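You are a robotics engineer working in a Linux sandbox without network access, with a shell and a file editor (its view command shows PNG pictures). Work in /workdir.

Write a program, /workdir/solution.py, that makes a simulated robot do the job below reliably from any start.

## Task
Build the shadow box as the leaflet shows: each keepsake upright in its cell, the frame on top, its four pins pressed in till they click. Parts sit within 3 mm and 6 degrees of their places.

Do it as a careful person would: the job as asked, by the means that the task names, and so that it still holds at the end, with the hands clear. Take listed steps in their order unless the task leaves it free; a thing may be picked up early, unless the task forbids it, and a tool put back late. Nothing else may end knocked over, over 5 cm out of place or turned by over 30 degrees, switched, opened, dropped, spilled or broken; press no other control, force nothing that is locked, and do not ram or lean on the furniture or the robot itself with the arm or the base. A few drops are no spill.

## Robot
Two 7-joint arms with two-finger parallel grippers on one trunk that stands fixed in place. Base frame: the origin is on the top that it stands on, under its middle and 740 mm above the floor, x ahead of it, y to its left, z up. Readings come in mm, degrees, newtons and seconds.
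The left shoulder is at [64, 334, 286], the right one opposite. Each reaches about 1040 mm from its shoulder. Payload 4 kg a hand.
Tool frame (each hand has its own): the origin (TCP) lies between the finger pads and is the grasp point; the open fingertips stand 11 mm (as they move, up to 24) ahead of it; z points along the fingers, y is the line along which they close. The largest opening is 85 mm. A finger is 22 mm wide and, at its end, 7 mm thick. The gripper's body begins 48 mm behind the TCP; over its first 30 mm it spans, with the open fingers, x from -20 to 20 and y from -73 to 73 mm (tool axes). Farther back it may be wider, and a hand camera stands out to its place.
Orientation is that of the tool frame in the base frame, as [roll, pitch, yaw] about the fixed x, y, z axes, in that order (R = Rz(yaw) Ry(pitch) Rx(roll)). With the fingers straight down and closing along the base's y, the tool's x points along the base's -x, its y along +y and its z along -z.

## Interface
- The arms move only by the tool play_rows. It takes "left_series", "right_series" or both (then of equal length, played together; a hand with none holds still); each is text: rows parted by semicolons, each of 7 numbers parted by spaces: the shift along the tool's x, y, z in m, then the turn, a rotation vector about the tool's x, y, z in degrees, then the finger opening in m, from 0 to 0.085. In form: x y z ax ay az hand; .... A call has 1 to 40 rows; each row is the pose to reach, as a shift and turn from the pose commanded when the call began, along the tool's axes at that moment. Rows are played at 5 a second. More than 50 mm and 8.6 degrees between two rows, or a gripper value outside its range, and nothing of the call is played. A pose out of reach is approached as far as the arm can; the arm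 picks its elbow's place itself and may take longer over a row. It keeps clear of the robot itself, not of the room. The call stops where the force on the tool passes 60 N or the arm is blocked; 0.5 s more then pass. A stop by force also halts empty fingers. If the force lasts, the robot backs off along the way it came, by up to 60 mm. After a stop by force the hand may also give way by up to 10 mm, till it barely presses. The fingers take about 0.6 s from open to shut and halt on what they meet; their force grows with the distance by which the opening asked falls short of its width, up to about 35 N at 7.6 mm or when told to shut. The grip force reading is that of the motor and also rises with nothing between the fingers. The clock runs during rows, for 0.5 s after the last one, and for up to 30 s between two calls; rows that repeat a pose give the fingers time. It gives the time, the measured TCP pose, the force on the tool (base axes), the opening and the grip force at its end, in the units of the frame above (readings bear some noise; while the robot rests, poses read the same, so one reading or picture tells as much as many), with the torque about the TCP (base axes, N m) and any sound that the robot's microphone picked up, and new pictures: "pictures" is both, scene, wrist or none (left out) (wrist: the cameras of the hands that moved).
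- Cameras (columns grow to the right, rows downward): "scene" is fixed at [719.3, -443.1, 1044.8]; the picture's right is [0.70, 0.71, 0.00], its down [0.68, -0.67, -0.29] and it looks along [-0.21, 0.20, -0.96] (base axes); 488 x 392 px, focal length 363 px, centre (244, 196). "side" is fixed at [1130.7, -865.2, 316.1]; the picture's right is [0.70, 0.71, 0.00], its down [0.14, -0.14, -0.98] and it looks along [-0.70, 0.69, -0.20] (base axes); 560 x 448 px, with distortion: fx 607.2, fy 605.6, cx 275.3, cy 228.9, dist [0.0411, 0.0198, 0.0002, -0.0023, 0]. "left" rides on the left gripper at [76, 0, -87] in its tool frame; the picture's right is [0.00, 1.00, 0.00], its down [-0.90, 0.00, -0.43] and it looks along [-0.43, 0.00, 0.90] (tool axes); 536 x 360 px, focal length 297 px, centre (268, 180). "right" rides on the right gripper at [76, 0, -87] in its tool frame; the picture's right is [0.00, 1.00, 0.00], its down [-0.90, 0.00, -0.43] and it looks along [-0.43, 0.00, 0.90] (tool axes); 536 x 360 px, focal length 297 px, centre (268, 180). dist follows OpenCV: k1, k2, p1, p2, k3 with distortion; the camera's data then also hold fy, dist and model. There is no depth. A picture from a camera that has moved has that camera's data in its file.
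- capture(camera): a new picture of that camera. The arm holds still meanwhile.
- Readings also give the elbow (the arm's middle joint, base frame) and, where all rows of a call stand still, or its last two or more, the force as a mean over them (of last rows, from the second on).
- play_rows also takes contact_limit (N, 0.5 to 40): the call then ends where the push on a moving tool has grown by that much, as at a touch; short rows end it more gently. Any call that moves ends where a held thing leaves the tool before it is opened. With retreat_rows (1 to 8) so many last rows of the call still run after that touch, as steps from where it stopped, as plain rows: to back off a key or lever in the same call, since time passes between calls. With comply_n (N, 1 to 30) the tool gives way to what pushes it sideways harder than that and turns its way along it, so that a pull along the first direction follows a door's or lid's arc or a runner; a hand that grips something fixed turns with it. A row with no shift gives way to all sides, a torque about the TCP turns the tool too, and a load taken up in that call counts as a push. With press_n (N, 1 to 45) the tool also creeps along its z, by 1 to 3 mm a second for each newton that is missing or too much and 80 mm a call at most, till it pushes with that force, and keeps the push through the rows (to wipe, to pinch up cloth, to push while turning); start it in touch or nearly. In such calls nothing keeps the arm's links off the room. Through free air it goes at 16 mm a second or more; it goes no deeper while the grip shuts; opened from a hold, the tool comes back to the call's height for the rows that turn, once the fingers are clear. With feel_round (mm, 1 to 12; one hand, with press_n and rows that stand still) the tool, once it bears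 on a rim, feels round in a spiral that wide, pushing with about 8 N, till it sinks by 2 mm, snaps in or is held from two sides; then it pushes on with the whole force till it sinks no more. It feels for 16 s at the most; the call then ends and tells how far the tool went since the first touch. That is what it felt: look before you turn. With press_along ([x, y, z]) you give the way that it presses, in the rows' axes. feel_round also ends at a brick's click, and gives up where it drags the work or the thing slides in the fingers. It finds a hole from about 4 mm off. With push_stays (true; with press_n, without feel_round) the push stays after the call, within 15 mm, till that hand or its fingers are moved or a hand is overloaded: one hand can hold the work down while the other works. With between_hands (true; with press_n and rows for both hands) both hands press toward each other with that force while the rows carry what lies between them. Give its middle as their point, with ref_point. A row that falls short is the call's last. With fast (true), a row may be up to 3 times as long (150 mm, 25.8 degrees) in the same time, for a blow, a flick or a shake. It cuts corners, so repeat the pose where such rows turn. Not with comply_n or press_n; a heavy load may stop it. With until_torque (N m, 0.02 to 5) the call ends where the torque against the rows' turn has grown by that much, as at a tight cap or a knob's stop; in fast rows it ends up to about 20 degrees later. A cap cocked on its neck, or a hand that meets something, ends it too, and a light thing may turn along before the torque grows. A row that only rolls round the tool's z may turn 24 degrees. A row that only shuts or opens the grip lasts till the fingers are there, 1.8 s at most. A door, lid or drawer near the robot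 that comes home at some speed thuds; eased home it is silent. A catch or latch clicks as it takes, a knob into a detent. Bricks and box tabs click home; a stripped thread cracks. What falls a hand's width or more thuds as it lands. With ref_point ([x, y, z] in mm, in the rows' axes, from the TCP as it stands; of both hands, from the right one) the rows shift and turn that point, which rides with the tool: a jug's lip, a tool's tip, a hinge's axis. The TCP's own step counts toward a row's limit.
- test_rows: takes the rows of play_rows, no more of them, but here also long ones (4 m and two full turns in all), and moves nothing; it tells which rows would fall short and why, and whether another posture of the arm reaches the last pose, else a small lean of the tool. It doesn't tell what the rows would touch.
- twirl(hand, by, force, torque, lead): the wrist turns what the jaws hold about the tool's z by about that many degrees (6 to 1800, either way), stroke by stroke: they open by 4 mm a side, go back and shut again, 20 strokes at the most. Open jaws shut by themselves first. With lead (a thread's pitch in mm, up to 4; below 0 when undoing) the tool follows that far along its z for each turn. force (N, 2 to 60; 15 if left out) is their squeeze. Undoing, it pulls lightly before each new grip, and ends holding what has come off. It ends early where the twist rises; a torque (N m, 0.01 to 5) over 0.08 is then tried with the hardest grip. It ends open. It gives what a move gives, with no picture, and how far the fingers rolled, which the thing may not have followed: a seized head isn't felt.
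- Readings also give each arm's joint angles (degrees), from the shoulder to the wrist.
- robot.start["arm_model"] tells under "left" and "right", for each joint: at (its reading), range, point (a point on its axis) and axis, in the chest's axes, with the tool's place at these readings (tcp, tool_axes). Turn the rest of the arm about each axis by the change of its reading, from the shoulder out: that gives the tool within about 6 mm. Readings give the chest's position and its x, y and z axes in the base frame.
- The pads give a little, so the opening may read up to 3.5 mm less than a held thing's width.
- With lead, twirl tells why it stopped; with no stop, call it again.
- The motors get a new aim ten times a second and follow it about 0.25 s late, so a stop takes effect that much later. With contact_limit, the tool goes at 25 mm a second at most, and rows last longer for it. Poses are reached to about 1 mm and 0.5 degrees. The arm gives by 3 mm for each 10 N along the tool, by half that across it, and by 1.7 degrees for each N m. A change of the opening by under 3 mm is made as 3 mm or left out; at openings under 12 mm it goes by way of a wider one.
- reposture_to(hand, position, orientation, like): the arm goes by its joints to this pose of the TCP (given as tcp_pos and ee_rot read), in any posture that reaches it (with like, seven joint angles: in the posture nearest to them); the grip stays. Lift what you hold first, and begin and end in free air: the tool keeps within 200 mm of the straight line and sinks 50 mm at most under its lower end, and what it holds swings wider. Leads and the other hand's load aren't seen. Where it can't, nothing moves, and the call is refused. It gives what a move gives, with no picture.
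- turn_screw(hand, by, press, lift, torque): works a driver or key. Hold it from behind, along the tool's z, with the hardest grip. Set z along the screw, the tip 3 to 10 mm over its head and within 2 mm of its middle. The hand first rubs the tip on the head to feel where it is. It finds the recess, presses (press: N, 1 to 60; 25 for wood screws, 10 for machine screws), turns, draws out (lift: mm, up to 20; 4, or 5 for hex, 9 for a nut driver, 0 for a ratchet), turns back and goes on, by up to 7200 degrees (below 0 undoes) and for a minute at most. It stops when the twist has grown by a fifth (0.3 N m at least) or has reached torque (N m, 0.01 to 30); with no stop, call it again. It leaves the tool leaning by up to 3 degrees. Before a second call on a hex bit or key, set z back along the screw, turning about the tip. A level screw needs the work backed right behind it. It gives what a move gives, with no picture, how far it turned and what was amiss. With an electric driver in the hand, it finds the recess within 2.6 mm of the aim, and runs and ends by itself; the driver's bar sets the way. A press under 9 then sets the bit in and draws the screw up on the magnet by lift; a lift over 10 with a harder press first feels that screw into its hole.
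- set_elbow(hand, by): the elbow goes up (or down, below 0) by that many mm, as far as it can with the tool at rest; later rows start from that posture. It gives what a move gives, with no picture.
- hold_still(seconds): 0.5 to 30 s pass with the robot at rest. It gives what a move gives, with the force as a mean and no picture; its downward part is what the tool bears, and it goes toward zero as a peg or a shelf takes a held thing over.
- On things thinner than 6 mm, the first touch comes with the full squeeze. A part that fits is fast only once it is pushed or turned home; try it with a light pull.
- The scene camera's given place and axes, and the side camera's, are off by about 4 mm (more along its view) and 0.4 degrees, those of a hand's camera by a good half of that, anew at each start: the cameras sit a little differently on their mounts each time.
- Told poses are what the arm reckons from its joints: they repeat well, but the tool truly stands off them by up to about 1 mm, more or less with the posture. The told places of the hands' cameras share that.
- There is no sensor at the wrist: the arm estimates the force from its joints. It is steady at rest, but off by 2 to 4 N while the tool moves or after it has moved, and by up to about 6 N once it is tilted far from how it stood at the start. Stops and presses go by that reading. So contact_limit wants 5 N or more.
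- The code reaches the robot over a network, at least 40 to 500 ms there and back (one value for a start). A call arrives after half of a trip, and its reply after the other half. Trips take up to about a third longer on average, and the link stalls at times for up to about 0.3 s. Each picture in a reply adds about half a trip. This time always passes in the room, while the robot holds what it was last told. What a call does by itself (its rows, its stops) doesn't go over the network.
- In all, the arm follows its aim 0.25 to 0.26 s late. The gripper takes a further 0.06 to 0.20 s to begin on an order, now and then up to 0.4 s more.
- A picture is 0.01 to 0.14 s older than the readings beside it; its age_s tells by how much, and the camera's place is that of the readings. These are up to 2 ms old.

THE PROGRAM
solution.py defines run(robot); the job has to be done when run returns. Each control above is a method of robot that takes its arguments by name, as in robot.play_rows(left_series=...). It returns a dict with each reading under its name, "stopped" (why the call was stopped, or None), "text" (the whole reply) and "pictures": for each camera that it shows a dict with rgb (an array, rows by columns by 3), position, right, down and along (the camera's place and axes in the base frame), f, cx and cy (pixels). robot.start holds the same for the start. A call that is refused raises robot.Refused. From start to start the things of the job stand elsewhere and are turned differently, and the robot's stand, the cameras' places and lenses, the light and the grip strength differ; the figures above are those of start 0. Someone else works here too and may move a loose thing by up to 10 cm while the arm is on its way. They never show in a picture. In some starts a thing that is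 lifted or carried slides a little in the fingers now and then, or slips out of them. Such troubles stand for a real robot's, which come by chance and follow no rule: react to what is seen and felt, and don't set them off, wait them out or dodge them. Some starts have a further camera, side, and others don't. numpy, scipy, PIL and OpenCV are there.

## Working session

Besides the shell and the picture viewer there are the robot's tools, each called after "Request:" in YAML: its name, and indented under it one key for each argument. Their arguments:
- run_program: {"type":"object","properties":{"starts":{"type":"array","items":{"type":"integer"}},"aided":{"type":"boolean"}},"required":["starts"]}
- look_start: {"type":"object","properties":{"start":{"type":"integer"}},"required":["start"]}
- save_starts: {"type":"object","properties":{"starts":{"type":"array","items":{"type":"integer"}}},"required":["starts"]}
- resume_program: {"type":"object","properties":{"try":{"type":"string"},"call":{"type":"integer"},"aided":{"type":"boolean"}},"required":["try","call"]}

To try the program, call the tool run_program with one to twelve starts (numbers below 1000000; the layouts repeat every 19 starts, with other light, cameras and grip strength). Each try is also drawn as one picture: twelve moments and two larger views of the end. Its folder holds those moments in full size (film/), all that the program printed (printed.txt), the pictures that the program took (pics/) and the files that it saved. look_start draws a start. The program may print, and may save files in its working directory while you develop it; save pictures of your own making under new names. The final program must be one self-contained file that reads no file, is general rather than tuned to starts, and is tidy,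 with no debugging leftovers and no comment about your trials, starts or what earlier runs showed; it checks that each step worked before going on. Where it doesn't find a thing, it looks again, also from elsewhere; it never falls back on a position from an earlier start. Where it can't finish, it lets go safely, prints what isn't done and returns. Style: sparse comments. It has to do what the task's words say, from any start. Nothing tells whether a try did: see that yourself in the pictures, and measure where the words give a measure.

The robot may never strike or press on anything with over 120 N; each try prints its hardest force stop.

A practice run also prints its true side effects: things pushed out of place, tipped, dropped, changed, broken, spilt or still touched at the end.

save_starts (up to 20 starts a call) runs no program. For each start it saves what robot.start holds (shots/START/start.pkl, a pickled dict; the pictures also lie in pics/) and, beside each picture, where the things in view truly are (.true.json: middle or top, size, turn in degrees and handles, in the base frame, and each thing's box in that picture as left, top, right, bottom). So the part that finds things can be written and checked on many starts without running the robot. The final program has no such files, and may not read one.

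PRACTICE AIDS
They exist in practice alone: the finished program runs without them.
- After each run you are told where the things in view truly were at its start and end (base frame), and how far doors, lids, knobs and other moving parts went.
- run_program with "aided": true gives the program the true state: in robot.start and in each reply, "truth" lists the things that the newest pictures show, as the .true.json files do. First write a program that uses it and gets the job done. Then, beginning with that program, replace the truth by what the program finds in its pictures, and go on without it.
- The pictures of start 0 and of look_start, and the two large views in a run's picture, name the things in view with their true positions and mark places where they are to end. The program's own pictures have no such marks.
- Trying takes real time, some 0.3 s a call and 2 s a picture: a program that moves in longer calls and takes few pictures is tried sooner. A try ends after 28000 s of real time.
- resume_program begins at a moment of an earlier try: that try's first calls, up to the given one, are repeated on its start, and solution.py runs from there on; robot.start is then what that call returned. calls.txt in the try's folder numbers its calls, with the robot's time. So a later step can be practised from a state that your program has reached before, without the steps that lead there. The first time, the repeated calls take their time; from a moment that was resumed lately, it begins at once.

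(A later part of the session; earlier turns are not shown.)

View /workdir/v/a.png

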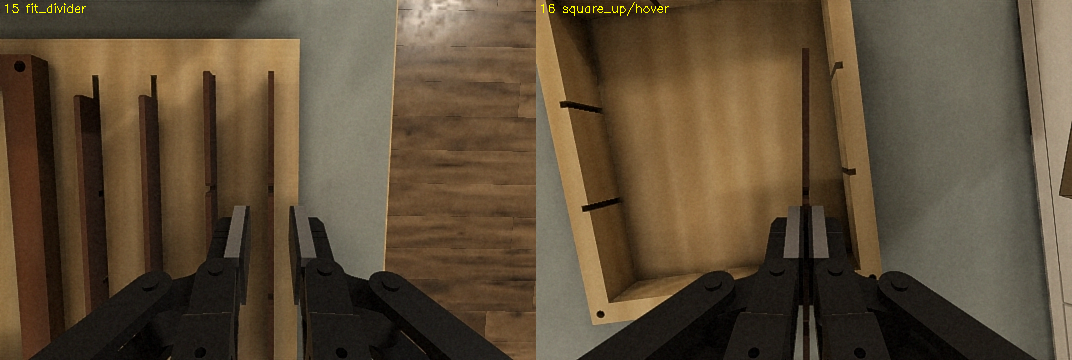

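```bash
cd /workdir && wc -l src/*.py && cat src/a_geometry.py src/b_arm.py
```

```text
  122 src/a_geometry.py
  208 src/b_arm.py
  263 src/c_vision.py
  321 src/d_parts.py
  264 src/e_bench.py
  421 src/f_job.py
 1599 total
"""Builds the shadow box: dividers, nine keepsake tiles, the glazed frame and its four pins.

Lengths are in mm, angles in degrees, poses are 4x4 matrices in the robot's base frame.
"""
import re
from collections import namedtuple
from functools import partial
from itertools import chain, product

import cv2
import numpy as np
from numpy.linalg import inv, norm
from scipy.ndimage import label, maximum_position
from scipy.spatial.transform import Rotation


class Setback(Exception):
    """Something went wrong that another try may mend."""


# ---------------------------------------------------------------- geometry

def pose(position=(0, 0, 0), axes=np.eye(3)):
    T = np.eye(4)
    T[:3, :3], T[:3, 3] = axes, position
    return T


def shift(x=0., y=0., z=0.):
    return pose((x, y, z))


def turn(x=0., y=0., z=0.):
    return pose(axes=Rotation.from_rotvec([x, y, z], degrees=True).as_matrix())


def step(v):
    return shift(*v[:3]) @ turn(*v[3:6])


def between(A, B):
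    """Shift and rotation vector that lead from pose A to pose B, in A's axes."""
    D = inv(A) @ B
    return np.r_[D[:3, 3], Rotation.from_matrix(D[:3, :3]).as_rotvec(degrees=True)]


def apply(T, points):
    return np.asarray(points, float) @ T[:3, :3].T + T[:3, 3]


def raised(T, by):
    return shift(z=by) @ T


def at_height(T, z):
    return raised(T, z - T[2, 3])


def flat(x, y, z, yaw):
    return shift(x, y, z) @ turn(z=yaw)


def yaw_of(T):
    return np.degrees(np.arctan2(T[1, 0] - T[0, 1], T[0, 0] + T[1, 1]))


def tilt_of(T):
    return np.degrees(np.arccos(np.clip(T[2, 2], -1, 1)))


def levelled(T, z):
    return flat(T[0, 3], T[1, 3], z, yaw_of(T))


def apart(A, B):
    return norm(A[:2, 3] - B[:2, 3])


def wrap(angle, period=360.):
    return (angle + period / 2) % period - period / 2


def unit(v):
    return v / np.maximum(norm(v, axis=-1, keepdims=True), 1e-9)


def rectangle(width, height, x=0., y=0.):
    return np.array([[-1, -1], [1, -1], [1, 1], [-1, 1]]) * [width / 2, height / 2] + [x, y]


def disc(radius, x=0., y=0., sides=16):
    a = np.arange(sides) * 2 * np.pi / sides
    return np.c_[x + radius * np.cos(a), y + radius * np.sin(a)]


def lifted(polygon, z):
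    return np.c_[polygon, np.full(len(polygon), z)]


def prism(polygon, low, high):
    return np.vstack([lifted(polygon, low), lifted(polygon, high)])


DOWN = np.diag([-1., 1., -1., 1.])


def pointing(yaw, lean=0.):
    """Fingers down, camera toward yaw + 180; a positive lean swings the fingers to the camera's side."""
    return turn(z=yaw) @ DOWN @ turn(y=lean)


def fingertip(opening):
    """How far the fingertips stand ahead of the TCP."""
    return 24.3 - 57.15 * (1 - np.sqrt(1 - ((opening - 12) / 114.3) ** 2))


def finger_corners(opening):
    """Points up the outer corners of both fingers, in the tool frame."""
    profile = ([(8, 7.5, 0)] + [(11, 7.5, up) for up in range(3, 38, 2)]
               + [(7, 13, up) for up in np.arange(6.5, 38, 2)] + [(15, 33, 42), (20, 33, 70)])
    return np.array([(a * x, b * (opening / 2 + y), fingertip(opening) - up)
                     for (x, y, up), a, b in product(profile, (1, -1), (1, -1))])


# ---------------------------------------------------------------- arms

WRIST = 309.5
HAND = np.array([[70, 0, -100, 34], [0, 0, -80, 40], [0, 0, -140, 45], [0, 0, -220, 46], [0, 0, -WRIST, 56]])
GUARD = np.vstack([HAND, [[0, 30, -40, 45], [0, -30, -40, 45], [0, 0, -100, 55], [0, 0, -220, 55]]])
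PARKED = {"left": shift(330, 300, 380) @ pointing(180), "right": shift(230, -680, 350) @ pointing(110)}
READY = {"left": shift(330, -80, 330) @ pointing(120), "right": shift(330, -180, 330) @ pointing(180, 20)}
ALOFT = 190.


class Chain:
    """Kinematics of one arm, from the model that the robot gives at the start."""

    def __init__(self, start, side):
        model = start["arm_model"][side]
        chest = pose(start["chest position"], np.array(start["chest axes"]).T)
        self.zero = np.array(model["at"])
        self.low, self.high = np.array(model["range"]).T
        self.points = apply(chest, model["point"])
        self.axes = unit(np.array(model["axis"]) @ chest[:3, :3].T)
        self.tool = chest @ pose(model["tcp"], np.array(model["tool_axes"]).T)

    def forward(self, q):
        turns = Rotation.from_rotvec(self.axes * np.radians(q - self.zero)[:, None]).as_matrix()
        T, points, axes = np.eye(4), [], []
        for point, axis, R in zip(self.points, self.axes, turns):
            points.append(apply(T, point))
            axes.append(T[:3, :3] @ axis)
            T = T @ pose(point - R @ point, R)
        return T @ self.tool, np.array(points), np.array(axes)

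    def bearing(self, T):
        wrist = apply(T, (0, 0, -WRIST)) - self.points[0]
        return np.degrees(np.arctan2(wrist[1], wrist[0]))

    def inverse(self, T, swivel=0.):
        """Joint angles with the elbow up and the third joint at swivel, or None."""
        if not 240 < norm(apply(T, (0, 0, -WRIST)) - self.points[1]) < 734:
            return None
        q = np.array([self.bearing(T) * self.axes[0, 2], 30, swivel, 90, 0, 60, 0])
        q[6] = between(self.forward(q)[0], T)[5]
        free = [0, 1, 3, 4, 5, 6]
        for _ in range(40):
            here, points, axes = self.forward(q)
            error = np.r_[(T - here)[:3, 3] / 300, Rotation.from_matrix((T @ inv(here))[:3, :3]).as_rotvec()]
            if np.abs(error).max() < 2e-3:
                return wrap(q)
            J = np.c_[np.cross(axes, here[:3, 3] - points) / 300, axes].T[:, free]
            d = np.linalg.solve(J.T @ J + 1e-4 * np.eye(6), J.T @ error)
            q[free] += np.degrees(d) * min(1, 0.5 / np.abs(d).max())
        return None

    def strain(self, T):
        """0 for an easy pose, more near a joint's end or a singular wrist, inf out of reach."""
        q = self.inverse(T)
        if q is None or not (14 < q[3] < 141 and 2 < q[5] < 112 and abs(q[4]) < 110 and abs(q[6]) < 168):
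            return np.inf
        return (max(0, q[3] - 130) + max(0, 35 - q[3]) / 2 + max(0, 20 - q[5])
                + max(0, abs(q[6]) - 150) / 2 + max(0, abs(q[4]) - 45) / 5) / 10


class Arm:
    def __init__(self, robot, side):
        self.robot, self.side = robot, side
        self.chain = Chain(robot.start, side)
        self.read(robot.start)
        self.aim = self.at
        self.opening, self.bulky = min(85., self.width), False
        self.mount = inv(self.at) @ camera_pose(robot.start["pictures"][side])
        self.correction = np.eye(4)
        self.gain = np.ones(3, np.float32)

    def read(self, reply):
        side = self.side
        self.reply = reply
        axes = Rotation.from_euler("xyz", reply[side + "_ee_rot"], degrees=True).as_matrix()
        self.at = pose(reply[side + "_tcp_pos"], axes)
        self.width = reply[side + "_grip_width"]
        self.force = np.array(reply[side + "_force"])
        self.moment = np.array(reply[side + "_moment"])
        self.q = np.array(reply[side + "_joint angles"])

    def rows(self, way):
        return {self.side + "_series": "; ".join(
            " ".join(f"{v:.6f}" for v in [*between(self.aim, T) / [1e3, 1e3, 1e3, 1, 1, 1], opening / 1e3])
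            for T, opening in way)}

    def play(self, poses, opening=None, **options):
        """One row for each pose. True if the last one was reached."""
        self.opening = self.opening if opening is None else float(np.clip(opening, 0, 85))
        for first in range(0, len(poses), 40):
            part = poses[first:first + 40]
            self.read(self.robot.play_rows(**self.rows([(T, self.opening) for T in part]), **options))
            stopped = self.reply["stopped"] or ""
            if "on the row's line" in stopped:
                row = int(re.search(r"row (\d+)", stopped).group(1))
                A, B = ([self.aim] + part)[row - 1:row + 1]
                way = between(A, B)
                self.aim = A @ step(way * (between(A, self.at)[:3] @ way[:3]) / max(way[:3] @ way[:3], 1e-3))
            elif stopped or "out of reach" in self.reply["text"]:
                self.aim = self.at
            else:
                self.aim = part[-1]
                continue
            if "left the tool" in stopped:
                raise Setback("it slipped out of the fingers")
            return False
        return True

    def bumped(self):
        stopped = self.reply["stopped"]
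        return bool(stopped) and "robot's body" not in stopped

    def line(self, goal, start=None, stride=30., swing=7.):
        start = self.aim if start is None else start
        d = between(start, goal)
        n = max(1, int(np.ceil(max(norm(d[:3]) / stride, norm(d[3:]) / swing))))
        return [start @ step(d * k / n) for k in range(1, n + 1)]

    def move(self, goal, opening=None, stride=30., **options):
        return self.play(self.line(goal, stride=stride), opening, **options)

    def through(self, goals, stride, swing, **options):
        way = []
        for goal in goals:
            way += self.line(goal, way[-1] if way else None, stride, swing)
        return self.play(way, **options)

    def grip(self, opening):
        self.play([self.aim] * 3, opening)
        return self.width

    def route(self, goal, height, start=None, q=None):
        """Up, across and down, turning the way that keeps the last joint in its range.

        A bulky load is kept level; otherwise the wrist takes the shortest way.
        """
        start, q = (self.aim, self.q) if start is None else (start, q)
        A, B = (at_height(T, max(height, T[2, 3])) for T in (start, goal))
        target = self.chain.inverse(goal)
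        yaws = [yaw_of(T @ DOWN) for T in (A, B)]
        leans = [between(pointing(yaw), T) if self.bulky else between(np.eye(4), T @ inv(pointing(yaw)))
                 for T, yaw in zip((A, B), yaws)]
        spin = wrap(yaws[1] - yaws[0])
        if target is not None:
            sense = self.chain.axes[0, 2]
            expected = sense * (target[[0, 4, 6]].sum() - q[[0, 4, 6]].sum() + 0.7 * q[2])
            spin += 360 * round((expected - spin) / 360)
        n = int(np.ceil(max(1, norm((B - A)[:3, 3]) / 38, (abs(spin) + norm((leans[1] - leans[0])[3:])) / 8)))
        across = []
        for t in np.arange(1, n + 1) / n:
            lean, upright = turn(*(leans[0] * (1 - t) + leans[1] * t)[3:]), pointing(yaws[0] + spin * t)
            across.append(shift(*(A * (1 - t) + B * t)[:3, 3]) @ (upright @ lean if self.bulky else lean @ upright))
        up = self.line(A, start) if A[2, 3] > start[2, 3] + 1 else []
        return up + across + (self.line(goal, B) if B[2, 3] > goal[2, 3] + 1 else [])

    def rise(self, z, stride=30.):
        """Straight up or, where that is out of reach, slanting homeward."""
        if self.aim[2, 3] < z - 1 and not self.move(at_height(self.aim, z), stride=stride) and not self.bumped():
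            home = (READY[self.side] - self.aim)[:3, 3]
            self.move(shift(*(home * (z - self.aim[2, 3]) / home[2])) @ self.aim, stride=stride)
        return self.aim[2, 3] > z - 3

    def travel(self, goal, height=0., opening=None, exactly=True):
        """By rows where they get there, else by the joints, high over the bench."""
        def arrives(way):
            return self.play(way, opening) or not (exactly or self.bumped() or norm(between(self.aim, goal)) > 20)

        there = arrives(self.route(goal, height))
        if not there and not self.bumped() and self.rise(ALOFT):
            log('  by the joints', self.side, self.q)
            high = at_height(goal, max(goal[2, 3], ALOFT))
            vias = (shift(*(t * (READY[self.side] - high)[:3, 3])) @ high for t in (0, 0.3, 0.6, 1))
            self.reposture(next((T for T in vias if self.chain.strain(T) < np.inf), READY[self.side]))
            there = arrives(self.route(goal, max(height, goal[2, 3] + 20)))
        if not there:
            raise Setback(self.reply["stopped"] or f"the {self.side} hand did not get where it was sent")
        self.aim = self.aim @ step(0.25 * between(self.aim, self.at))

    def detour(self, goals, height, opening):
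        """Asks the robot about the way to these poses: 0 if it is free, 2 if it takes another posture, else inf."""
        way, start, q = [], self.aim, self.q
        for goal in goals:
            way += self.route(goal, height, start, q)[-2::-4][::-1] + [goal]
            start, q = goal, self.chain.inverse(goal)
        text = self.robot.test_rows(**self.rows([(T, opening) for T in way[:40]]))["text"]
        log('  test_rows', text[:200]) if "every row is in reach" not in text else None
        if "every row is in reach" in text:
            return 0
        return 2 if "another posture" in text and "would meet" not in text else np.inf

    def reposture(self, goal):
        q = self.chain.inverse(goal)
        angles = Rotation.from_matrix(goal[:3, :3]).as_euler("xyz", degrees=True)
        self.read(self.robot.reposture_to(hand=self.side, position=goal[:3, 3].tolist(),
                                          orientation=angles.tolist(), like=q.tolist()))
        self.aim = self.at if self.reply["stopped"] else goal

    def look(self):
        picture = self.robot.capture(camera=self.side)["pictures"][self.side]
        return View(picture, self)

    def camera_on(self, point, distance, axes, row=130):
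        """Tool pose with these axes that shows the point in the given row of the picture."""
        seen = apply(self.mount, unit(np.array([0, (row - 180) / 297, 1])) * distance)
        return shift(*(np.asarray(point) - apply(axes, seen))) @ axes
```

```bash
cd /workdir && cat src/c_vision.py
```

```text
# ---------------------------------------------------------------- pictures

def camera_pose(picture):
    u, _, vt = np.linalg.svd(np.c_[picture["right"], picture["down"], picture["along"]])
    return pose(picture["position"], u @ vt)


def gripper_blocks(opening):
    """Convex blocks round the fingers, in the tool frame."""
    tip, gap = fingertip(opening), opening / 2
    blocks = []
    for s in (1, -1):
        blocks.append(prism(rectangle(24, 9, 0, s * (gap + 3.5)), tip - 39, tip + 0.5))
        blocks.append(np.vstack([lifted(rectangle(17, 12, 0, s * (gap + 7)), tip - 17),
                                 lifted(rectangle(30, 26, 0, s * (gap + 15)), tip - 45)]))
        blocks.append(np.vstack([lifted(rectangle(41, 18, 0, s * (gap + 6)), tip - 38),
                                 lifted(rectangle(41, 70, 0, s * 40), -62)]))
    return blocks


class View:
    def __init__(self, picture, arm):
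        self.rgb = picture["rgb"].astype(np.float32)
        self.f = picture["f"]
        self.centre = np.array([picture["cx"], picture["cy"]]) - 0.5
        self.told = camera_pose(picture)
        self.arm = arm
        self.free = np.zeros(self.rgb.shape[:2], np.uint8)
        self.free[3:-3, 3:-3] = 1
        self.tool = self.told @ inv(arm.mount)
        for block in gripper_blocks(arm.width):
            self.hide(apply(self.tool, block))

    @property
    def pose(self):
        return self.told @ self.arm.correction

    @property
    def gain(self):
        return self.arm.gain

    def colours(self, points):
        """Balanced colours at the points, and which of them are in sight."""
        uv = self.project(points)[None]
        return sample(self.rgb, uv)[0] * self.gain, sample(self.free, uv, cv2.INTER_NEAREST)[0] > 0

    def project(self, points):
        p = apply(inv(self.pose), points)
        return self.centre + self.f * p[..., :2] / np.maximum(p[..., 2:], 1)

    def point_at(self, uv, z):
        """Where the ray through a pixel meets the level z."""
        eye, ray = self.pose[:3, 3], self.pose[:3, :3] @ np.r_[(uv - self.centre) / self.f, 1]
        return eye + ray * (z - eye[2]) / min(ray[2], -0.05)

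    def hull(self, points):
        return cv2.convexHull(np.round(self.project(points)).clip(-9999, 9999).astype(np.int32))

    def hide(self, points, mask=None, margin=3):
        mask = self.free if mask is None else mask
        hull = self.hull(points)
        cv2.fillConvexPoly(mask, hull, 0)
        cv2.polylines(mask, [hull], True, 0, 2 * margin + 1)

    def overhead(self, image, grid, z):
        """The image as it would lie on the level z, and where it is known."""
        uv = self.project(np.dstack([grid, np.full(grid.shape[:2], z)]))
        return sample(image, uv), sample(self.free, uv, cv2.INTER_NEAREST) > 0


def sample(image, uv, how=cv2.INTER_LINEAR):
    if not uv.size:
        return np.zeros(uv.shape[:2] + image.shape[2:], image.dtype)
    uv = uv.astype(np.float32)
    return cv2.remap(image, uv[..., 0], uv[..., 1], how)


def alike(rgb, colour, spread=1.):
    """1 for the same colour, falling toward 0 sooner with hue than with brightness."""
    d = np.log(np.maximum(rgb, 0) + 12) - np.log(np.float32(colour) + 12)
    level = d.mean(-1, keepdims=True)
    return np.exp(-(((d - level) ** 2).sum(-1) / 0.15 ** 2 + level[..., 0] ** 2 / 0.45 ** 2) / (2 * spread ** 2))


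def inside(polygon, spacing=1., margin=0.7):
    grid = np.array(list(product(np.arange(-30, 30.1, spacing), repeat=2)))
    return grid[[cv2.pointPolygonTest(np.float32(polygon), tuple(p), True) > margin for p in grid]]


def edges_of(polygon, z, spacing, outward=1, margin=0.):
    """Rows of point, tangent and outward normal along the sides of an anticlockwise polygon."""
    rows = []
    for a, b in zip(polygon, np.roll(polygon, -1, 0)):
        length, (tx, ty) = norm(b - a), unit(b - a)
        n = max(1, int((length - 2 * margin) / spacing))
        for s in margin + (np.arange(n) + 0.5) / n * (length - 2 * margin):
            rows.append([a[0] + tx * s, a[1] + ty * s, z, tx, ty, 0, outward * ty, -outward * tx, 0])
    return np.array(rows)


def facing(edges, eye):
    """Whether the upright face below each edge shows from the eye."""
    return ((eye - edges[:, :3]) * edges[:, 6:]).sum(1) > 0


def sighted(points, block, eye):
    """The points as an eye that looks at the block sees them, in mm at the block's distance."""
    ahead = block.mean(0) - eye
    right = unit(np.cross(ahead, [0.3, 0.9, 0.1]))
    p = (points - eye) @ np.c_[right, np.cross(unit(ahead), right), unit(ahead)]
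    return np.float32(norm(ahead) * p[:, :2] / np.maximum(p[:, 2:], 1))


def beside(edges, block, eye):
    """Those edges that do not overlap the block as the eye sees them."""
    hull = cv2.convexHull(sighted(block, block, eye))
    return edges[[cv2.pointPolygonTest(hull, p.tolist(), True) < -0.8 for p in sighted(edges[:, :3], block, eye)]]


def silhouette(block, eye, spacing=2.5):
    """The outline of a convex block as the eye sees it, in rows like those of edges_of."""
    corners = block[cv2.convexHull(sighted(block, block, eye), returnPoints=False)[:, 0]]
    rows = []
    for a, b in zip(corners, np.roll(corners, -1, 0)):
        normal = unit(np.cross(b - a, a - eye))
        normal *= np.sign(normal @ (a - block.mean(0)))
        n = int(norm(np.cross(b - a, unit(a - eye))) / spacing + 0.7)
        n = max(n, 3) if n else 0
        rows += [[*(a + (b - a) * (k + 1) / (n + 1)), *unit(b - a), *normal] for k in range(n)]
    return np.reshape(rows, (-1, 9))


class Marks:
    """Where one picture shows the edges of a part, searched across each edge near pose T."""

    def __init__(self, view, part, T, reach):
        self.view = view
        edges = part.outline(apply(inv(T), view.pose[:3, 3]), reach)
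        free = view.free.copy()
        for block in part.blocks:
            view.hide(apply(T, block), free, 2)
        uv = view.project(apply(T, edges[:, :3]))
        along, outward = (view.project(apply(T, edges[:, :3] + 0.1 * edges[:, k:k + 3])) - uv for k in (3, 6))
        along = unit(along)
        across = along[:, ::-1] * [1, -1]
        across *= np.sign((across * outward).sum(1))[:, None]
        ends = uv[:, None] + across[:, None] * np.array([-1, 0, 1])[:, None] * min(reach, 3)
        seen = sample(free, ends, cv2.INTER_NEAREST).all(1)
        self.points, uv, along, self.across = edges[seen, :3], uv[seen], along[seen], across[seen]
        self.uv, self.strength = uv, np.zeros(len(uv))
        if not len(uv):
            return
        offsets = np.arange(-reach - 2.5, reach + 1.01, 0.25)
        line = uv[:, None] + offsets[:, None] * self.across[:, None]
        profile = sum(sample(view.rgb, line + s * along[:, None], cv2.INTER_CUBIC) for s in (-1, 0, 1)) / 3
        profile *= view.gain
        drop, offsets = part.edge(profile[:, :-12], profile[:, 6:-6], profile[:, 12:]), offsets[9:-3]
        drop *= sample(free, line, cv2.INTER_NEAREST)[:, 9:-3]
        best = (drop * (1 - 0.3 * (offsets / reach) ** 2))[:, 1:-1].argmax(1) + 1
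        a, b, c = (drop[np.arange(len(uv)), best + k] for k in (-1, 0, 1))
        found = offsets[best] + 0.25 * np.clip((a - c) / np.minimum(2 * (a - 2 * b + c), -1e-6), -1, 1)
        self.uv = uv + found[:, None] * self.across
        self.strength = np.clip(b / part.contrast - 0.5, 0, 1)

    def errors(self, T):
        """Misfit in pixels, and its slopes for a step of the part and for a step of the camera."""
        M = inv(self.view.pose) @ T
        p = apply(M, self.points)
        error = ((self.view.project(apply(T, self.points)) - self.uv) * self.across).sum(1)
        slope = np.c_[self.across, -(self.across * p[:, :2]).sum(1) / p[:, 2]] * self.view.f / p[:, 2:]
        own = slope @ M[:3, :3]
        return (error, np.c_[own, np.radians(np.cross(self.points, own))],
                -np.c_[slope, np.radians(np.cross(p, slope))])


PIXEL_NOISE = 0.5


def robust(error, strength, reach):
    return strength / (1 + (error / (0.25 * reach)) ** 2) / PIXEL_NOISE ** 2


class Fit:
    """Pose of a part that best matches its edges in the views; slack is how far each axis may give."""

    def __init__(self, part, views, guess, slack, reaches=(8, 4, 2, 2)):
        T, stiffness = guess, np.diag(1 / np.square(slack))
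        for reach in reaches:
            marks = [Marks(view, part, T, reach) for view in views]
            strength = np.concatenate([m.strength for m in marks])
            for _ in range(4):
                error, J = (np.concatenate(x) for x in zip(*(m.errors(T)[:2] for m in marks)))
                weighted = J.T * robust(error, strength, reach)
                H = weighted @ J + stiffness
                T = T @ step(np.linalg.solve(H, stiffness @ between(T, guess) - weighted @ error))
        self.pose, self.marks = T, marks
        self.points = np.concatenate([m.points for m in marks])
        self.matched = strength * (np.abs(error) < 0.8)
        self.count = self.matched.sum()
        self.share = self.count / max(len(error), 1)
        self.doubt = np.sqrt(np.diag(inv(H)))

    def share_where(self, chosen):
        return self.matched[chosen].sum() / max(chosen.sum(), 3)


def calibrate(arm, part, views, T):
    """Finds how the hand camera really sits, from views of one part that stands level."""
    slack = np.r_[20, 20, 0.5, 0.02, 0.02, 5, 3, 3, 3, 0.4, 0.4, 0.4, [0.3, 0.3, 0.3, 0.04, 0.04, 0.04] * len(views)]
    stiffness, guess = np.diag(1 / slack ** 2), T
    for reach in (8, 4, 2, 2):
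        marks = [Marks(view, part, T, reach) for view in views]
        for _ in range(4):
            H, g = stiffness.copy(), np.zeros(len(slack))
            g[:12] = stiffness[:12, :12] @ np.r_[between(T, guess), between(arm.correction, np.eye(4))]
            for k, m in enumerate(marks):
                error, of_part, of_camera = m.errors(T)
                J = np.zeros((len(error), len(slack)))
                J[:, :6], J[:, 6:12], J[:, 12 + 6 * k:18 + 6 * k] = of_part, of_camera, of_camera
                weighted = J.T * robust(error, m.strength, reach)
                H += weighted @ J
                g -= weighted @ error
            d = np.linalg.solve(H, g)
            T, arm.correction = T @ step(d[:6]), arm.correction @ step(d[6:12])
    return T


def area_grid(box, size):
    x0, x1, y0, y1 = box
    return np.dstack(np.meshgrid(np.arange(x0, x1, size), np.arange(y0, y1, size)))


def search(part, views, box, z, size, yaws, keep=3):
    """Level poses in the box at which the part's outline lies best on edges of its tone."""
    grid = area_grid(box, size)
    edges = part.outline(np.array([0, 0, 1e4]), 8)
    total, known = np.zeros(grid.shape, np.float32), np.zeros(grid.shape[:2], np.float32)
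    for view in views:
        tone, seen = view.overhead(part.tone(view.rgb * view.gain), grid, z)
        tone = cv2.GaussianBlur(tone, (0, 0), 0.8)
        slope = np.dstack([cv2.Sobel(tone, cv2.CV_32F, *d, scale=0.25) for d in ((1, 0), (0, 1))])
        seen = cv2.erode(seen.astype(np.uint8), np.ones((3, 3)))
        total += slope / (norm(slope, axis=2, keepdims=True) + part.contrast) * seen[..., None]
        known += seen
    total /= np.maximum(known, 1)[..., None]
    half = int(norm(edges[:, :2], axis=1).max() / size) + 2
    best, best_yaw = np.full(known.shape, -1.), np.zeros(known.shape)
    for yaw in yaws:
        R = turn(z=yaw)
        column, row = (np.round(apply(R, edges[:, :3])[:, :2] / size).astype(int) + half).T
        kernel = np.zeros((2 * half + 1, 2 * half + 1, 2), np.float32)
        np.add.at(kernel, (row, column), -apply(R, edges[:, 6:])[:, :2] / len(edges))
        score = sum(cv2.filter2D(total[..., k], -1, kernel[..., k], borderType=cv2.BORDER_CONSTANT) for k in (0, 1))
        best_yaw[score > best] = yaw
        best = np.maximum(best, score)
    found = []
    for _ in range(keep):
        row, column = np.unravel_index(best.argmax(), best.shape)
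        found.append(flat(*grid[row, column], z, best_yaw[row, column]))
        cv2.circle(best, (int(column), int(row)), int(12 / size), -1, -1)
    return found
```

```bash
cd /workdir && cat src/d_parts.py
```

```text
# ---------------------------------------------------------------- the kit

RIM = 36.
FLOOR = 6.
HOLES = rectangle(186, 162)
GROOVE_X, GROOVE_Y = 29.5, 25.5
LONG, SHORT, RACK_TOP = 181, 157, 30.
BENCH = (40, 960, -460, 160)
WALL = 32.
BOARD_TOP, BAR_TOP = 8., 31.
CELLS = [shift(x, y, FLOOR + 2.5 - RIM) for y in (51, 0, -51) for x in (-59, 0, 59)]
SLIDES = [shift(x, 0, 18 + z) @ turn(y=a) @ shift(z=-18) for x, z, a in product((0, -5, 5), (0, 5), (0, -12, 12))]
Grasp = namedtuple("Grasp", "pose width cost")


class Part:
    """The tone falls across the outline, going outward; blocks hide what lies behind them.

    Between the fingers, the pose may be off by about give, or as far as one of the slides.
    """
    contrast, blocks, give, slides = 14., [], None, []

    def edge(self, deep, inner, outer):
        return self.tone(inner) - self.tone(outer)

    def in_hand(self, view, held):
        fit = Fit(self, [view], view.tool @ held, self.give)
        for slide in self.slides if fit.share < 0.75 else ():
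            other = Fit(self, [view], view.tool @ slide @ held, self.give)
            fit = other if other.count > 1.15 * fit.count else fit
        return fit


class Painted(Part):
    contrast, colour, probes = 10., None, []

    def tone(self, rgb):
        return 60 * alike(rgb, self.colour, 1.3)

    def edge(self, deep, inner, outer):
        return norm(inner - outer, axis=-1) * np.minimum(1, 1.5 * alike(deep, self.colour, 1.5))

    def likeness(self, views, T):
        """How well the part's colours lie where this pose puts them."""
        scores = []
        for view, (paint, points) in product(views, self.probes):
            colours, seen = view.colours(apply(T, points))
            if seen.mean() > 0.3:
                scores.append(alike(colours[seen], paint, 1.5).mean())
        return np.mean(scores) if scores else 0.


class Case(Part):
    """Origin in the middle of the rim's top."""
    rim = np.vstack([edges_of(rectangle(198, 174), 0, 4, 1, 3), edges_of(rectangle(174, 150), 0, 4, -1, 3)])
    holes = np.vstack([edges_of(disc(2.25, x, y, 12), 0, 9, -1) for x, y in HOLES])
    colour = (198, 163, 110)

    def outline(self, eye, reach):
        rim = self.rim[~facing(self.rim, eye) | (eye[2] > 1e3)]
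        return np.vstack([rim, self.holes]) if reach < 4 else rim

    def tone(self, rgb):
        return rgb @ np.float32([1, 0, -0.35])

    def balance(self, views, T):
        """Factors on red, green and blue that give the rim its true colour."""
        points = apply(T, edges_of(rectangle(189, 165), 0, 4, 1, 12)[:, :3])
        colours = np.vstack([colours[seen] for colours, seen in (view.colours(points) for view in views)])
        return np.float32(self.colour / np.median(colours, 0))


class Divider(Part):
    """Origin in the middle of the top edge; shows is how much of its height can be seen."""
    give = [3, .7, .1, .1, .05, .4]

    def __init__(self, length, shows=26.):
        self.bodies = [np.vstack([prism(rectangle(length, 3), -shows, -2.5), lifted(rectangle(length - 5, 3), 0)])]

    def outline(self, eye, reach):
        return silhouette(self.bodies[0], eye, 4)

    def tone(self, rgb):
        return -np.minimum(rgb[..., 1], 120)


def standing_dividers(view, box):
    """Length and pose of each divider whose face shows in a slanted view."""
    strip, found, lines = Divider(140, 18), [], []
    for guess in search(strip, [view], box, RACK_TOP, 1.5, range(-90, 90, 2), 40):
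        if any(abs(between(T, guess)[1]) < 7 and apart(T, guess) < 100 for T in lines):
            continue
        lines.append(guess)
        fit = max((Fit(strip, [view], guess @ shift(y=y), [1, 10, .1, .1, .1, 3]) for y in (-6, 0, 6)),
                  key=lambda f: f.count)
        s = np.arange(-160, 160, 0.5)
        green = sample(view.rgb[..., 1], view.project(apply(fit.pose, np.c_[s, 0 * s, 0 * s - 5]))[None])[0]
        dark = np.uint8(green < np.median(green[np.abs(s) < 60]) + 25)
        runs = label(cv2.morphologyEx(dark[None], cv2.MORPH_CLOSE, np.ones((1, 21)))[0])[0]
        span = s[(runs == runs[len(s) // 2]) & (runs > 0)]
        for length in (LONG, SHORT):
            if fit.share > 0.6 and abs(len(span) / 2 - length) < 8:
                whole = Fit(Divider(length, 18), [view], fit.pose @ shift(span.mean()), [3, 2, .1, .1, .1, 1], (4, 2, 2))
                if whole.share > 0.7 and all(apart(whole.pose, T) > 10 for _, T in found):
                    found.append((length, whole.pose))
    return found


class Tile(Painted):
    """Origin in the middle of the plate's top, y toward the top of the keepsake.

    Each hold gives the way the jaws close (0 along x, 90 along y), the grip's middle in x and y,
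    the keepsake's width there and the fingertips' height over the plate. The first is the firmest.
    """
    bodies = [prism(rectangle(54, 46), -2.5, 0)]
    give, slides = [2, 2, 1.5, 3, 3, 3], SLIDES

    def __init__(self, name, colour, height, holds, shape, faces):
        self.name, self.colour, self.height = name, colour, height
        self.grasps = []
        for (rank, (way, x, y, width, tip)), flip, lean in product(enumerate(holds), (0, 180), range(-40, 41, 10)):
            over = max(tip, 2.5 + 8 * abs(np.sin(np.radians(lean))))
            G = shift(x, y, over) @ pointing(90 + way + flip, lean) @ shift(z=-fingertip(width))
            self.grasps.append(Grasp(G, width, rank + (lean / 20) ** 2))
        self.shape = np.array(shape, float)
        self.blocks = [prism(self.shape, 0, height)]
        self.probes = [(paint, lifted(inside(polygon), z)) for paint, z, polygon in faces]

    def outline(self, eye, reach):
        return silhouette(self.bodies[0], eye)

    def match(self, views, guess, slack, reaches=(8, 4, 2, 2)):
        fit = Fit(self, views, guess, slack, reaches)
        ways = [(self.likeness(views, T), T) for T in (fit.pose, fit.pose @ turn(z=180))]
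        fit.likeness, fit.pose = max(ways, key=lambda way: way[0])
        fit.score = fit.likeness * min(fit.share, fit.count / (30 * len(views)))
        return fit

    def spot(self, view, box, levels, size, slack):
        """Best match in the box, starting from level poses at the given heights."""
        guesses = [T for z in levels for T in search(self, [view], box, z, size, range(0, 180, 6), 2)]
        return max((self.match([view], T @ turn(z=a), slack) for T in guesses for a in (0, 90)), key=lambda f: f.score)


def fall(cell, grasp, width):
    """How far above the floor a tile must be let go for the opened fingers to stay clear of the walls."""
    corners = apply(grasp, finger_corners(width + 4))
    over_wall = apply(cell, corners[(np.abs(corners[:, :2]) > [27.2, 23.2]).any(1)])
    tops = np.where((np.abs(over_wall[:, :2]) > [86, 74]).any(1), 0, WALL - RIM)
    return max(0, (tops - over_wall[:, 2]).max() + 0.5)


class Board(Part):
    """The board that the tiles come on, with the bar for the pins; origin in the middle of its top."""
    body = prism(rectangle(250, 284), -BOARD_TOP, 0)
    tone = Case.tone

    def outline(self, eye, reach):
        return silhouette(self.body, eye, 6)


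class Frame(Painted):
    """Origin in the middle of the top face. Under the rails, a lip of 3 mm fits into the case."""
    colour, give = (88, 50, 33), [2, 2, 1, 2, 2, 1]
    rails = [(0, 79, 198, 16), (0, -79, 198, 16), (91, 0, 16, 174), (-91, 0, 16, 174)]
    bodies = [prism(rectangle(width, height, x, y), -12, 0) for x, y, width, height in rails]
    holes = np.vstack([edges_of(disc(2.65, x, y, 12), 0, 9, -1) for x, y in HOLES])

    def __init__(self):
        self.grasps = [Grasp(turn(z=90 * k) @ shift(0, 91 if k % 2 else 79, -8) @ turn(z=flip) @ shift(-12)
                             @ pointing(0, 18) @ shift(z=-fingertip(16)), 16, k % 2)
                       for k, flip in product(range(4), (0, 180))]
        self.probes = [(self.colour, side) for side in np.array_split(edges_of(rectangle(183, 159), 0, 4)[:, :3], 8)]

    def outline(self, eye, reach):
        edges = silhouette(np.vstack(self.bodies), eye, 4)
        return np.vstack([edges, self.holes]) if reach < 4 else edges

    def match(self, view, guess, slack):
        fit = Fit(self, [view], guess, slack)
        fit.score = fit.share * self.likeness([view], fit.pose) * min(1, fit.count / 80)
        return fit

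    def spot(self, view, box, levels):
        guesses = [T for z in levels for T in search(self, [view], box, z, 3., range(0, 180, 2))]
        return max((self.match(view, T, [6, 6, 3, 1, 1, 4]) for T in guesses), key=lambda f: f.score)


class Hole(Painted):
    """One of the frame's holes."""
    colour = Frame.colour

    def outline(self, eye, reach):
        return edges_of(disc(2.65), 0, 9, -1)


def lathed(*rings):
    return np.vstack([lifted(disc(radius, sides=20), z) for radius, z in rings])


class Pin(Part):
    """Origin under the middle of the head, z toward its dome. Of a standing pin only the head shows."""
    contrast, give, slides = 5., [1, .4, .5, 1, 2, .1], SLIDES
    head = lathed((6.5, 0), (6.5, 9.5), (5.2, 11), (2.5, 12))
    shaft = lathed((1.9, 0), (1.9, -16), (1.3, -18), (0.5, -19))

    def __init__(self, standing):
        self.standing = standing
        self.bodies = [self.head] if standing else [self.head, self.shaft]

    def outline(self, eye, reach):
        head = silhouette(self.head, eye, 1.5)
        if self.standing:
            return head
        return np.vstack([beside(head, self.shaft, eye), beside(silhouette(self.shaft, eye, 0.8), self.head, eye)])

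    def tone(self, rgb):
        return np.minimum(0.55 * rgb[..., 1] - rgb[..., 2], 18)

    def overlap(self, view, brass, T):
        """How well the pin at this pose covers the brass that shows round it."""
        drawn, near = np.zeros((2, *brass.shape), np.uint8)
        for body in self.bodies:
            cv2.fillConvexPoly(drawn, np.int32(16 * cv2.convexHull(np.float32(view.project(apply(T, body))))), 1, shift=4)
        cv2.fillConvexPoly(near, view.hull(T[:3, 3] + prism(disc(20), -6, 6)), 1)
        return (drawn & brass).sum() / max(((drawn & view.free) | (near & brass)).sum(), 1)


def pin_grasps(standing, inserting):
    """Grasps in the axes of a pin. One that lies is inserted from a grasp that leans toward its tip."""
    def fingers(along, across, yaw, lean, width):
        clearance = 0.4 + 8 * abs(np.sin(np.radians(lean)))
        tips = shift(0, 0, clearance + 1.1) if standing else inv(lying((0, 0, 6.5), 0)) @ shift(along, across, clearance)
        return tips @ pointing(yaw, lean) @ shift(z=-fingertip(width))

    if standing:
        return [Grasp(fingers(0, 0, yaw, lean, 13), 13, abs(lean) / 15) for yaw, lean in product(range(0, 360, 30), (0, -10, -20, 10))]
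    if inserting:
        return [Grasp(fingers(along, 0, 0, -15, 13), 13, abs(along) / 3) for along in (0, -2, 2, 4)]
    leans = (0, 10, -10, 20, -20)
    return ([Grasp(fingers(along, 0, yaw, lean, 13), 13, abs(along) / 4 + abs(lean) / 10)
             for along, yaw, lean in product((0, 4, -4, 8, -8), (0, 180), leans)]
            + [Grasp(fingers(9, across, yaw, lean, 31), 31, 3 + abs(across) / 4 + abs(lean) / 10)
               for across, yaw, lean in product((0, 4, -4, 6, -6), (90, 270), leans)])


def heading_of(pin):
    return np.degrees(np.arctan2(-pin[1, 2], -pin[0, 2]))


def lying(point, heading):
    """Pose of a pin with the middle of its head at the point and its tip toward the heading; x is up."""
    return flat(*point, heading) @ turn(y=-90) @ shift(z=-5.5)


def brass_in(view):
    brass = np.uint8(LYING.tone(view.rgb * view.gain) > 6)
    return cv2.morphologyEx(brass, cv2.MORPH_CLOSE, np.ones((3, 3))) & view.free


def pins_in(view, box, level):
    """Fits of the pins that show in the box, the best first; level gives the height of what is under a point."""
    brass = brass_in(view)
    depth = cv2.distanceTransform(brass, cv2.DIST_L2, 5)
    blobs, count = label(brass)
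    found = []
    for row, column in maximum_position(cv2.GaussianBlur(depth, (0, 0), 1.5), blobs, range(1, count + 1)):
        uv = np.array([column, row])
        low, high = view.point_at(uv, level(view.point_at(uv, 12)) + 6.5), view.point_at(uv, BAR_TOP + 6)
        radius = depth[row, column] * apply(inv(view.pose), low)[2] / view.f
        if not (2.8 < radius < 11 and box[0] < low[0] < box[1] and box[2] < low[1] < box[3]):
            continue
        guess = max((lying(low, heading) for heading in range(0, 360, 15)), key=lambda T: LYING.overlap(view, brass, T))
        ways, fits = [(LYING, guess, [.3, 3, 3, 10, 1, .1])], []
        if abs(level(high) - BAR_TOP) < 1:
            ways.append((STANDING, shift(*high[:2], BAR_TOP), [3, 3, .3, .1, .1, .1]))
        for pin, T, slack in ways:
            fit = Fit(pin, [view], T, slack, (4, 3, 2, 2))
            fit.part, fit.score = pin, pin.overlap(view, brass, fit.pose)
            fits.append(fit)
        found.append(max(fits, key=lambda f: f.score))
    return sorted((fit for fit in found if fit.score > 0.4), key=lambda f: -f.score)


def star_point(k):
    a = np.radians(90 + 72 * k + np.array([-25, 0, 25]))
    return np.c_[np.cos(a), np.sin(a)] * [[8], [15], [8]]


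WHITE, RED, BLACK = (185, 172, 158), (135, 32, 28), (22, 19, 17)
TILES = [
    Tile("lighthouse", (34, 48, 90), 19.5, [(0, 0, -3, 19, 3), (90, 0, -0.3, 39.5, 4)], [(-9.5, -20), (9.5, -20), (7.7, 10), (0, 19.5), (-7.7, 10)],
         [(WHITE, 18.5, rectangle(8, 6, 0, -16.5)), (RED, 18, rectangle(8, 6, 0, -9.5)),
          (WHITE, 17.3, rectangle(8, 6, 0, -2.4)), (RED, 16.7, rectangle(8, 6, 0, 5)),
          (BLACK, 14, rectangle(5, 6, 0, 13))]),
    Tile("star", (84, 51, 94), 15.5, [(0, 0, 3, 28.5, 7), (90, 0, 1.4, 27.1, 7)], [star_point(k)[1] for k in range(5)],
         [((205, 160, 40), 15.5, star_point(k)) for k in range(5)]),
    Tile("boat", (31, 79, 72), 16.5, [(0, 0, -6, 25.6, 8), (90, -1.5, 0.4, 33.3, 8)], [(-9, -16.3), (9, -16.3), (12.8, -8), (-2.8, 17), (-12.8, -8)],
         [(WHITE, 16.5, [(-10, -8), (11, -8), (-2.8, 17)]), ((58, 35, 23), 16.5, rectangle(18, 8, 0, -12))]),
    Tile("compass", (31, 29, 26), 14.5, [(0, 0, 0, 26, 6), (90, 0, 2.5, 31, 3.5)], np.vstack([disc(13), rectangle(6, 5, 0, 15.5)]),
         [((205, 192, 165), 14.5, rectangle(4, 9, -6, 0)), ((205, 192, 165), 14.5, rectangle(4, 9, 6, 0)),
          ((150, 28, 24), 14.5, [(-2.8, 0.3), (2.8, 0.3), (0, 8)]), ((105, 63, 7), 10, rectangle(5, 5, 0, 15.7)),
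          ((32, 40, 62), 14.5, [(2.8, -0.3), (-2.8, -0.3), (0, -8)])]),
    Tile("heart", (195, 103, 116), 16.5, [(0, 0, 3, 26, 8), (90, 0, -1, 26, 8)],
         [(0, -14), (13, 2), (12, 9), (7, 12), (-7, 12), (-12, 9), (-13, 2)],
         [((165, 42, 38), 16.5, polygon) for polygon in (disc(3, 9, 8), disc(3, -9, 8), [(0, -14), (4, -8), (-4, -8)])]),
    Tile("bottle", (161, 122, 29), 18.5, [(0, 0, -4, 18, 3), (90, 0, -0.5, 39, 4)], [(-9, -20), (9, -20), (9, 4), (4.3, 19), (-4.3, 19), (-9, 4)],
         [((42, 76, 46), 17, rectangle(10, 20, 0, -8)), ((131, 88, 47), 13, rectangle(6, 4.5, 0, 16.5)),
          ((42, 76, 46), 17, rectangle(10, 5, 0, -16))]),
    Tile("house", (42, 73, 30), 17.5, [(0, 0, 1, 26, 8), (90, 0, 0.3, 30.7, 8)], [(-10, -15), (10, -15), (13, 3), (0, 15.7), (-13, 3)],
         [(RED, 17.5, [(-13, 3), (13, 3), (0, 15.7)]), (WHITE, 17.5, rectangle(20, 7, 0, -0.5)),
          ((40, 56, 106), 17.5, rectangle(5.5, 11, 0, -9.5))]),
    Tile("photo", (142, 59, 21), 15.5, [(90, 0, 0, 24, 7), (0, 0, 0, 38, 7)], rectangle(38, 24),
         [((50, 78, 40), 15.5, rectangle(34, 4, 0, -8.7)), ((85, 112, 140), 15.5, rectangle(18, 4.5, 7, 8)),
          ((58, 60, 66), 15.5, rectangle(22, 5, 0, -4.5))]),
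    Tile("spool", (190, 172, 158), 21.5, [(0, 0, 0, 24, 8), (90, 0, 0, 24, 10)], disc(12),
         [((205, 172, 123), 21.5, disc(4.5, x, y)) for x, y in disc(7, sides=4)]),
]
CASE, BOARD, FRAME, HOLE, LYING, STANDING = Case(), Board(), Frame(), Hole(), Pin(False), Pin(True)
```

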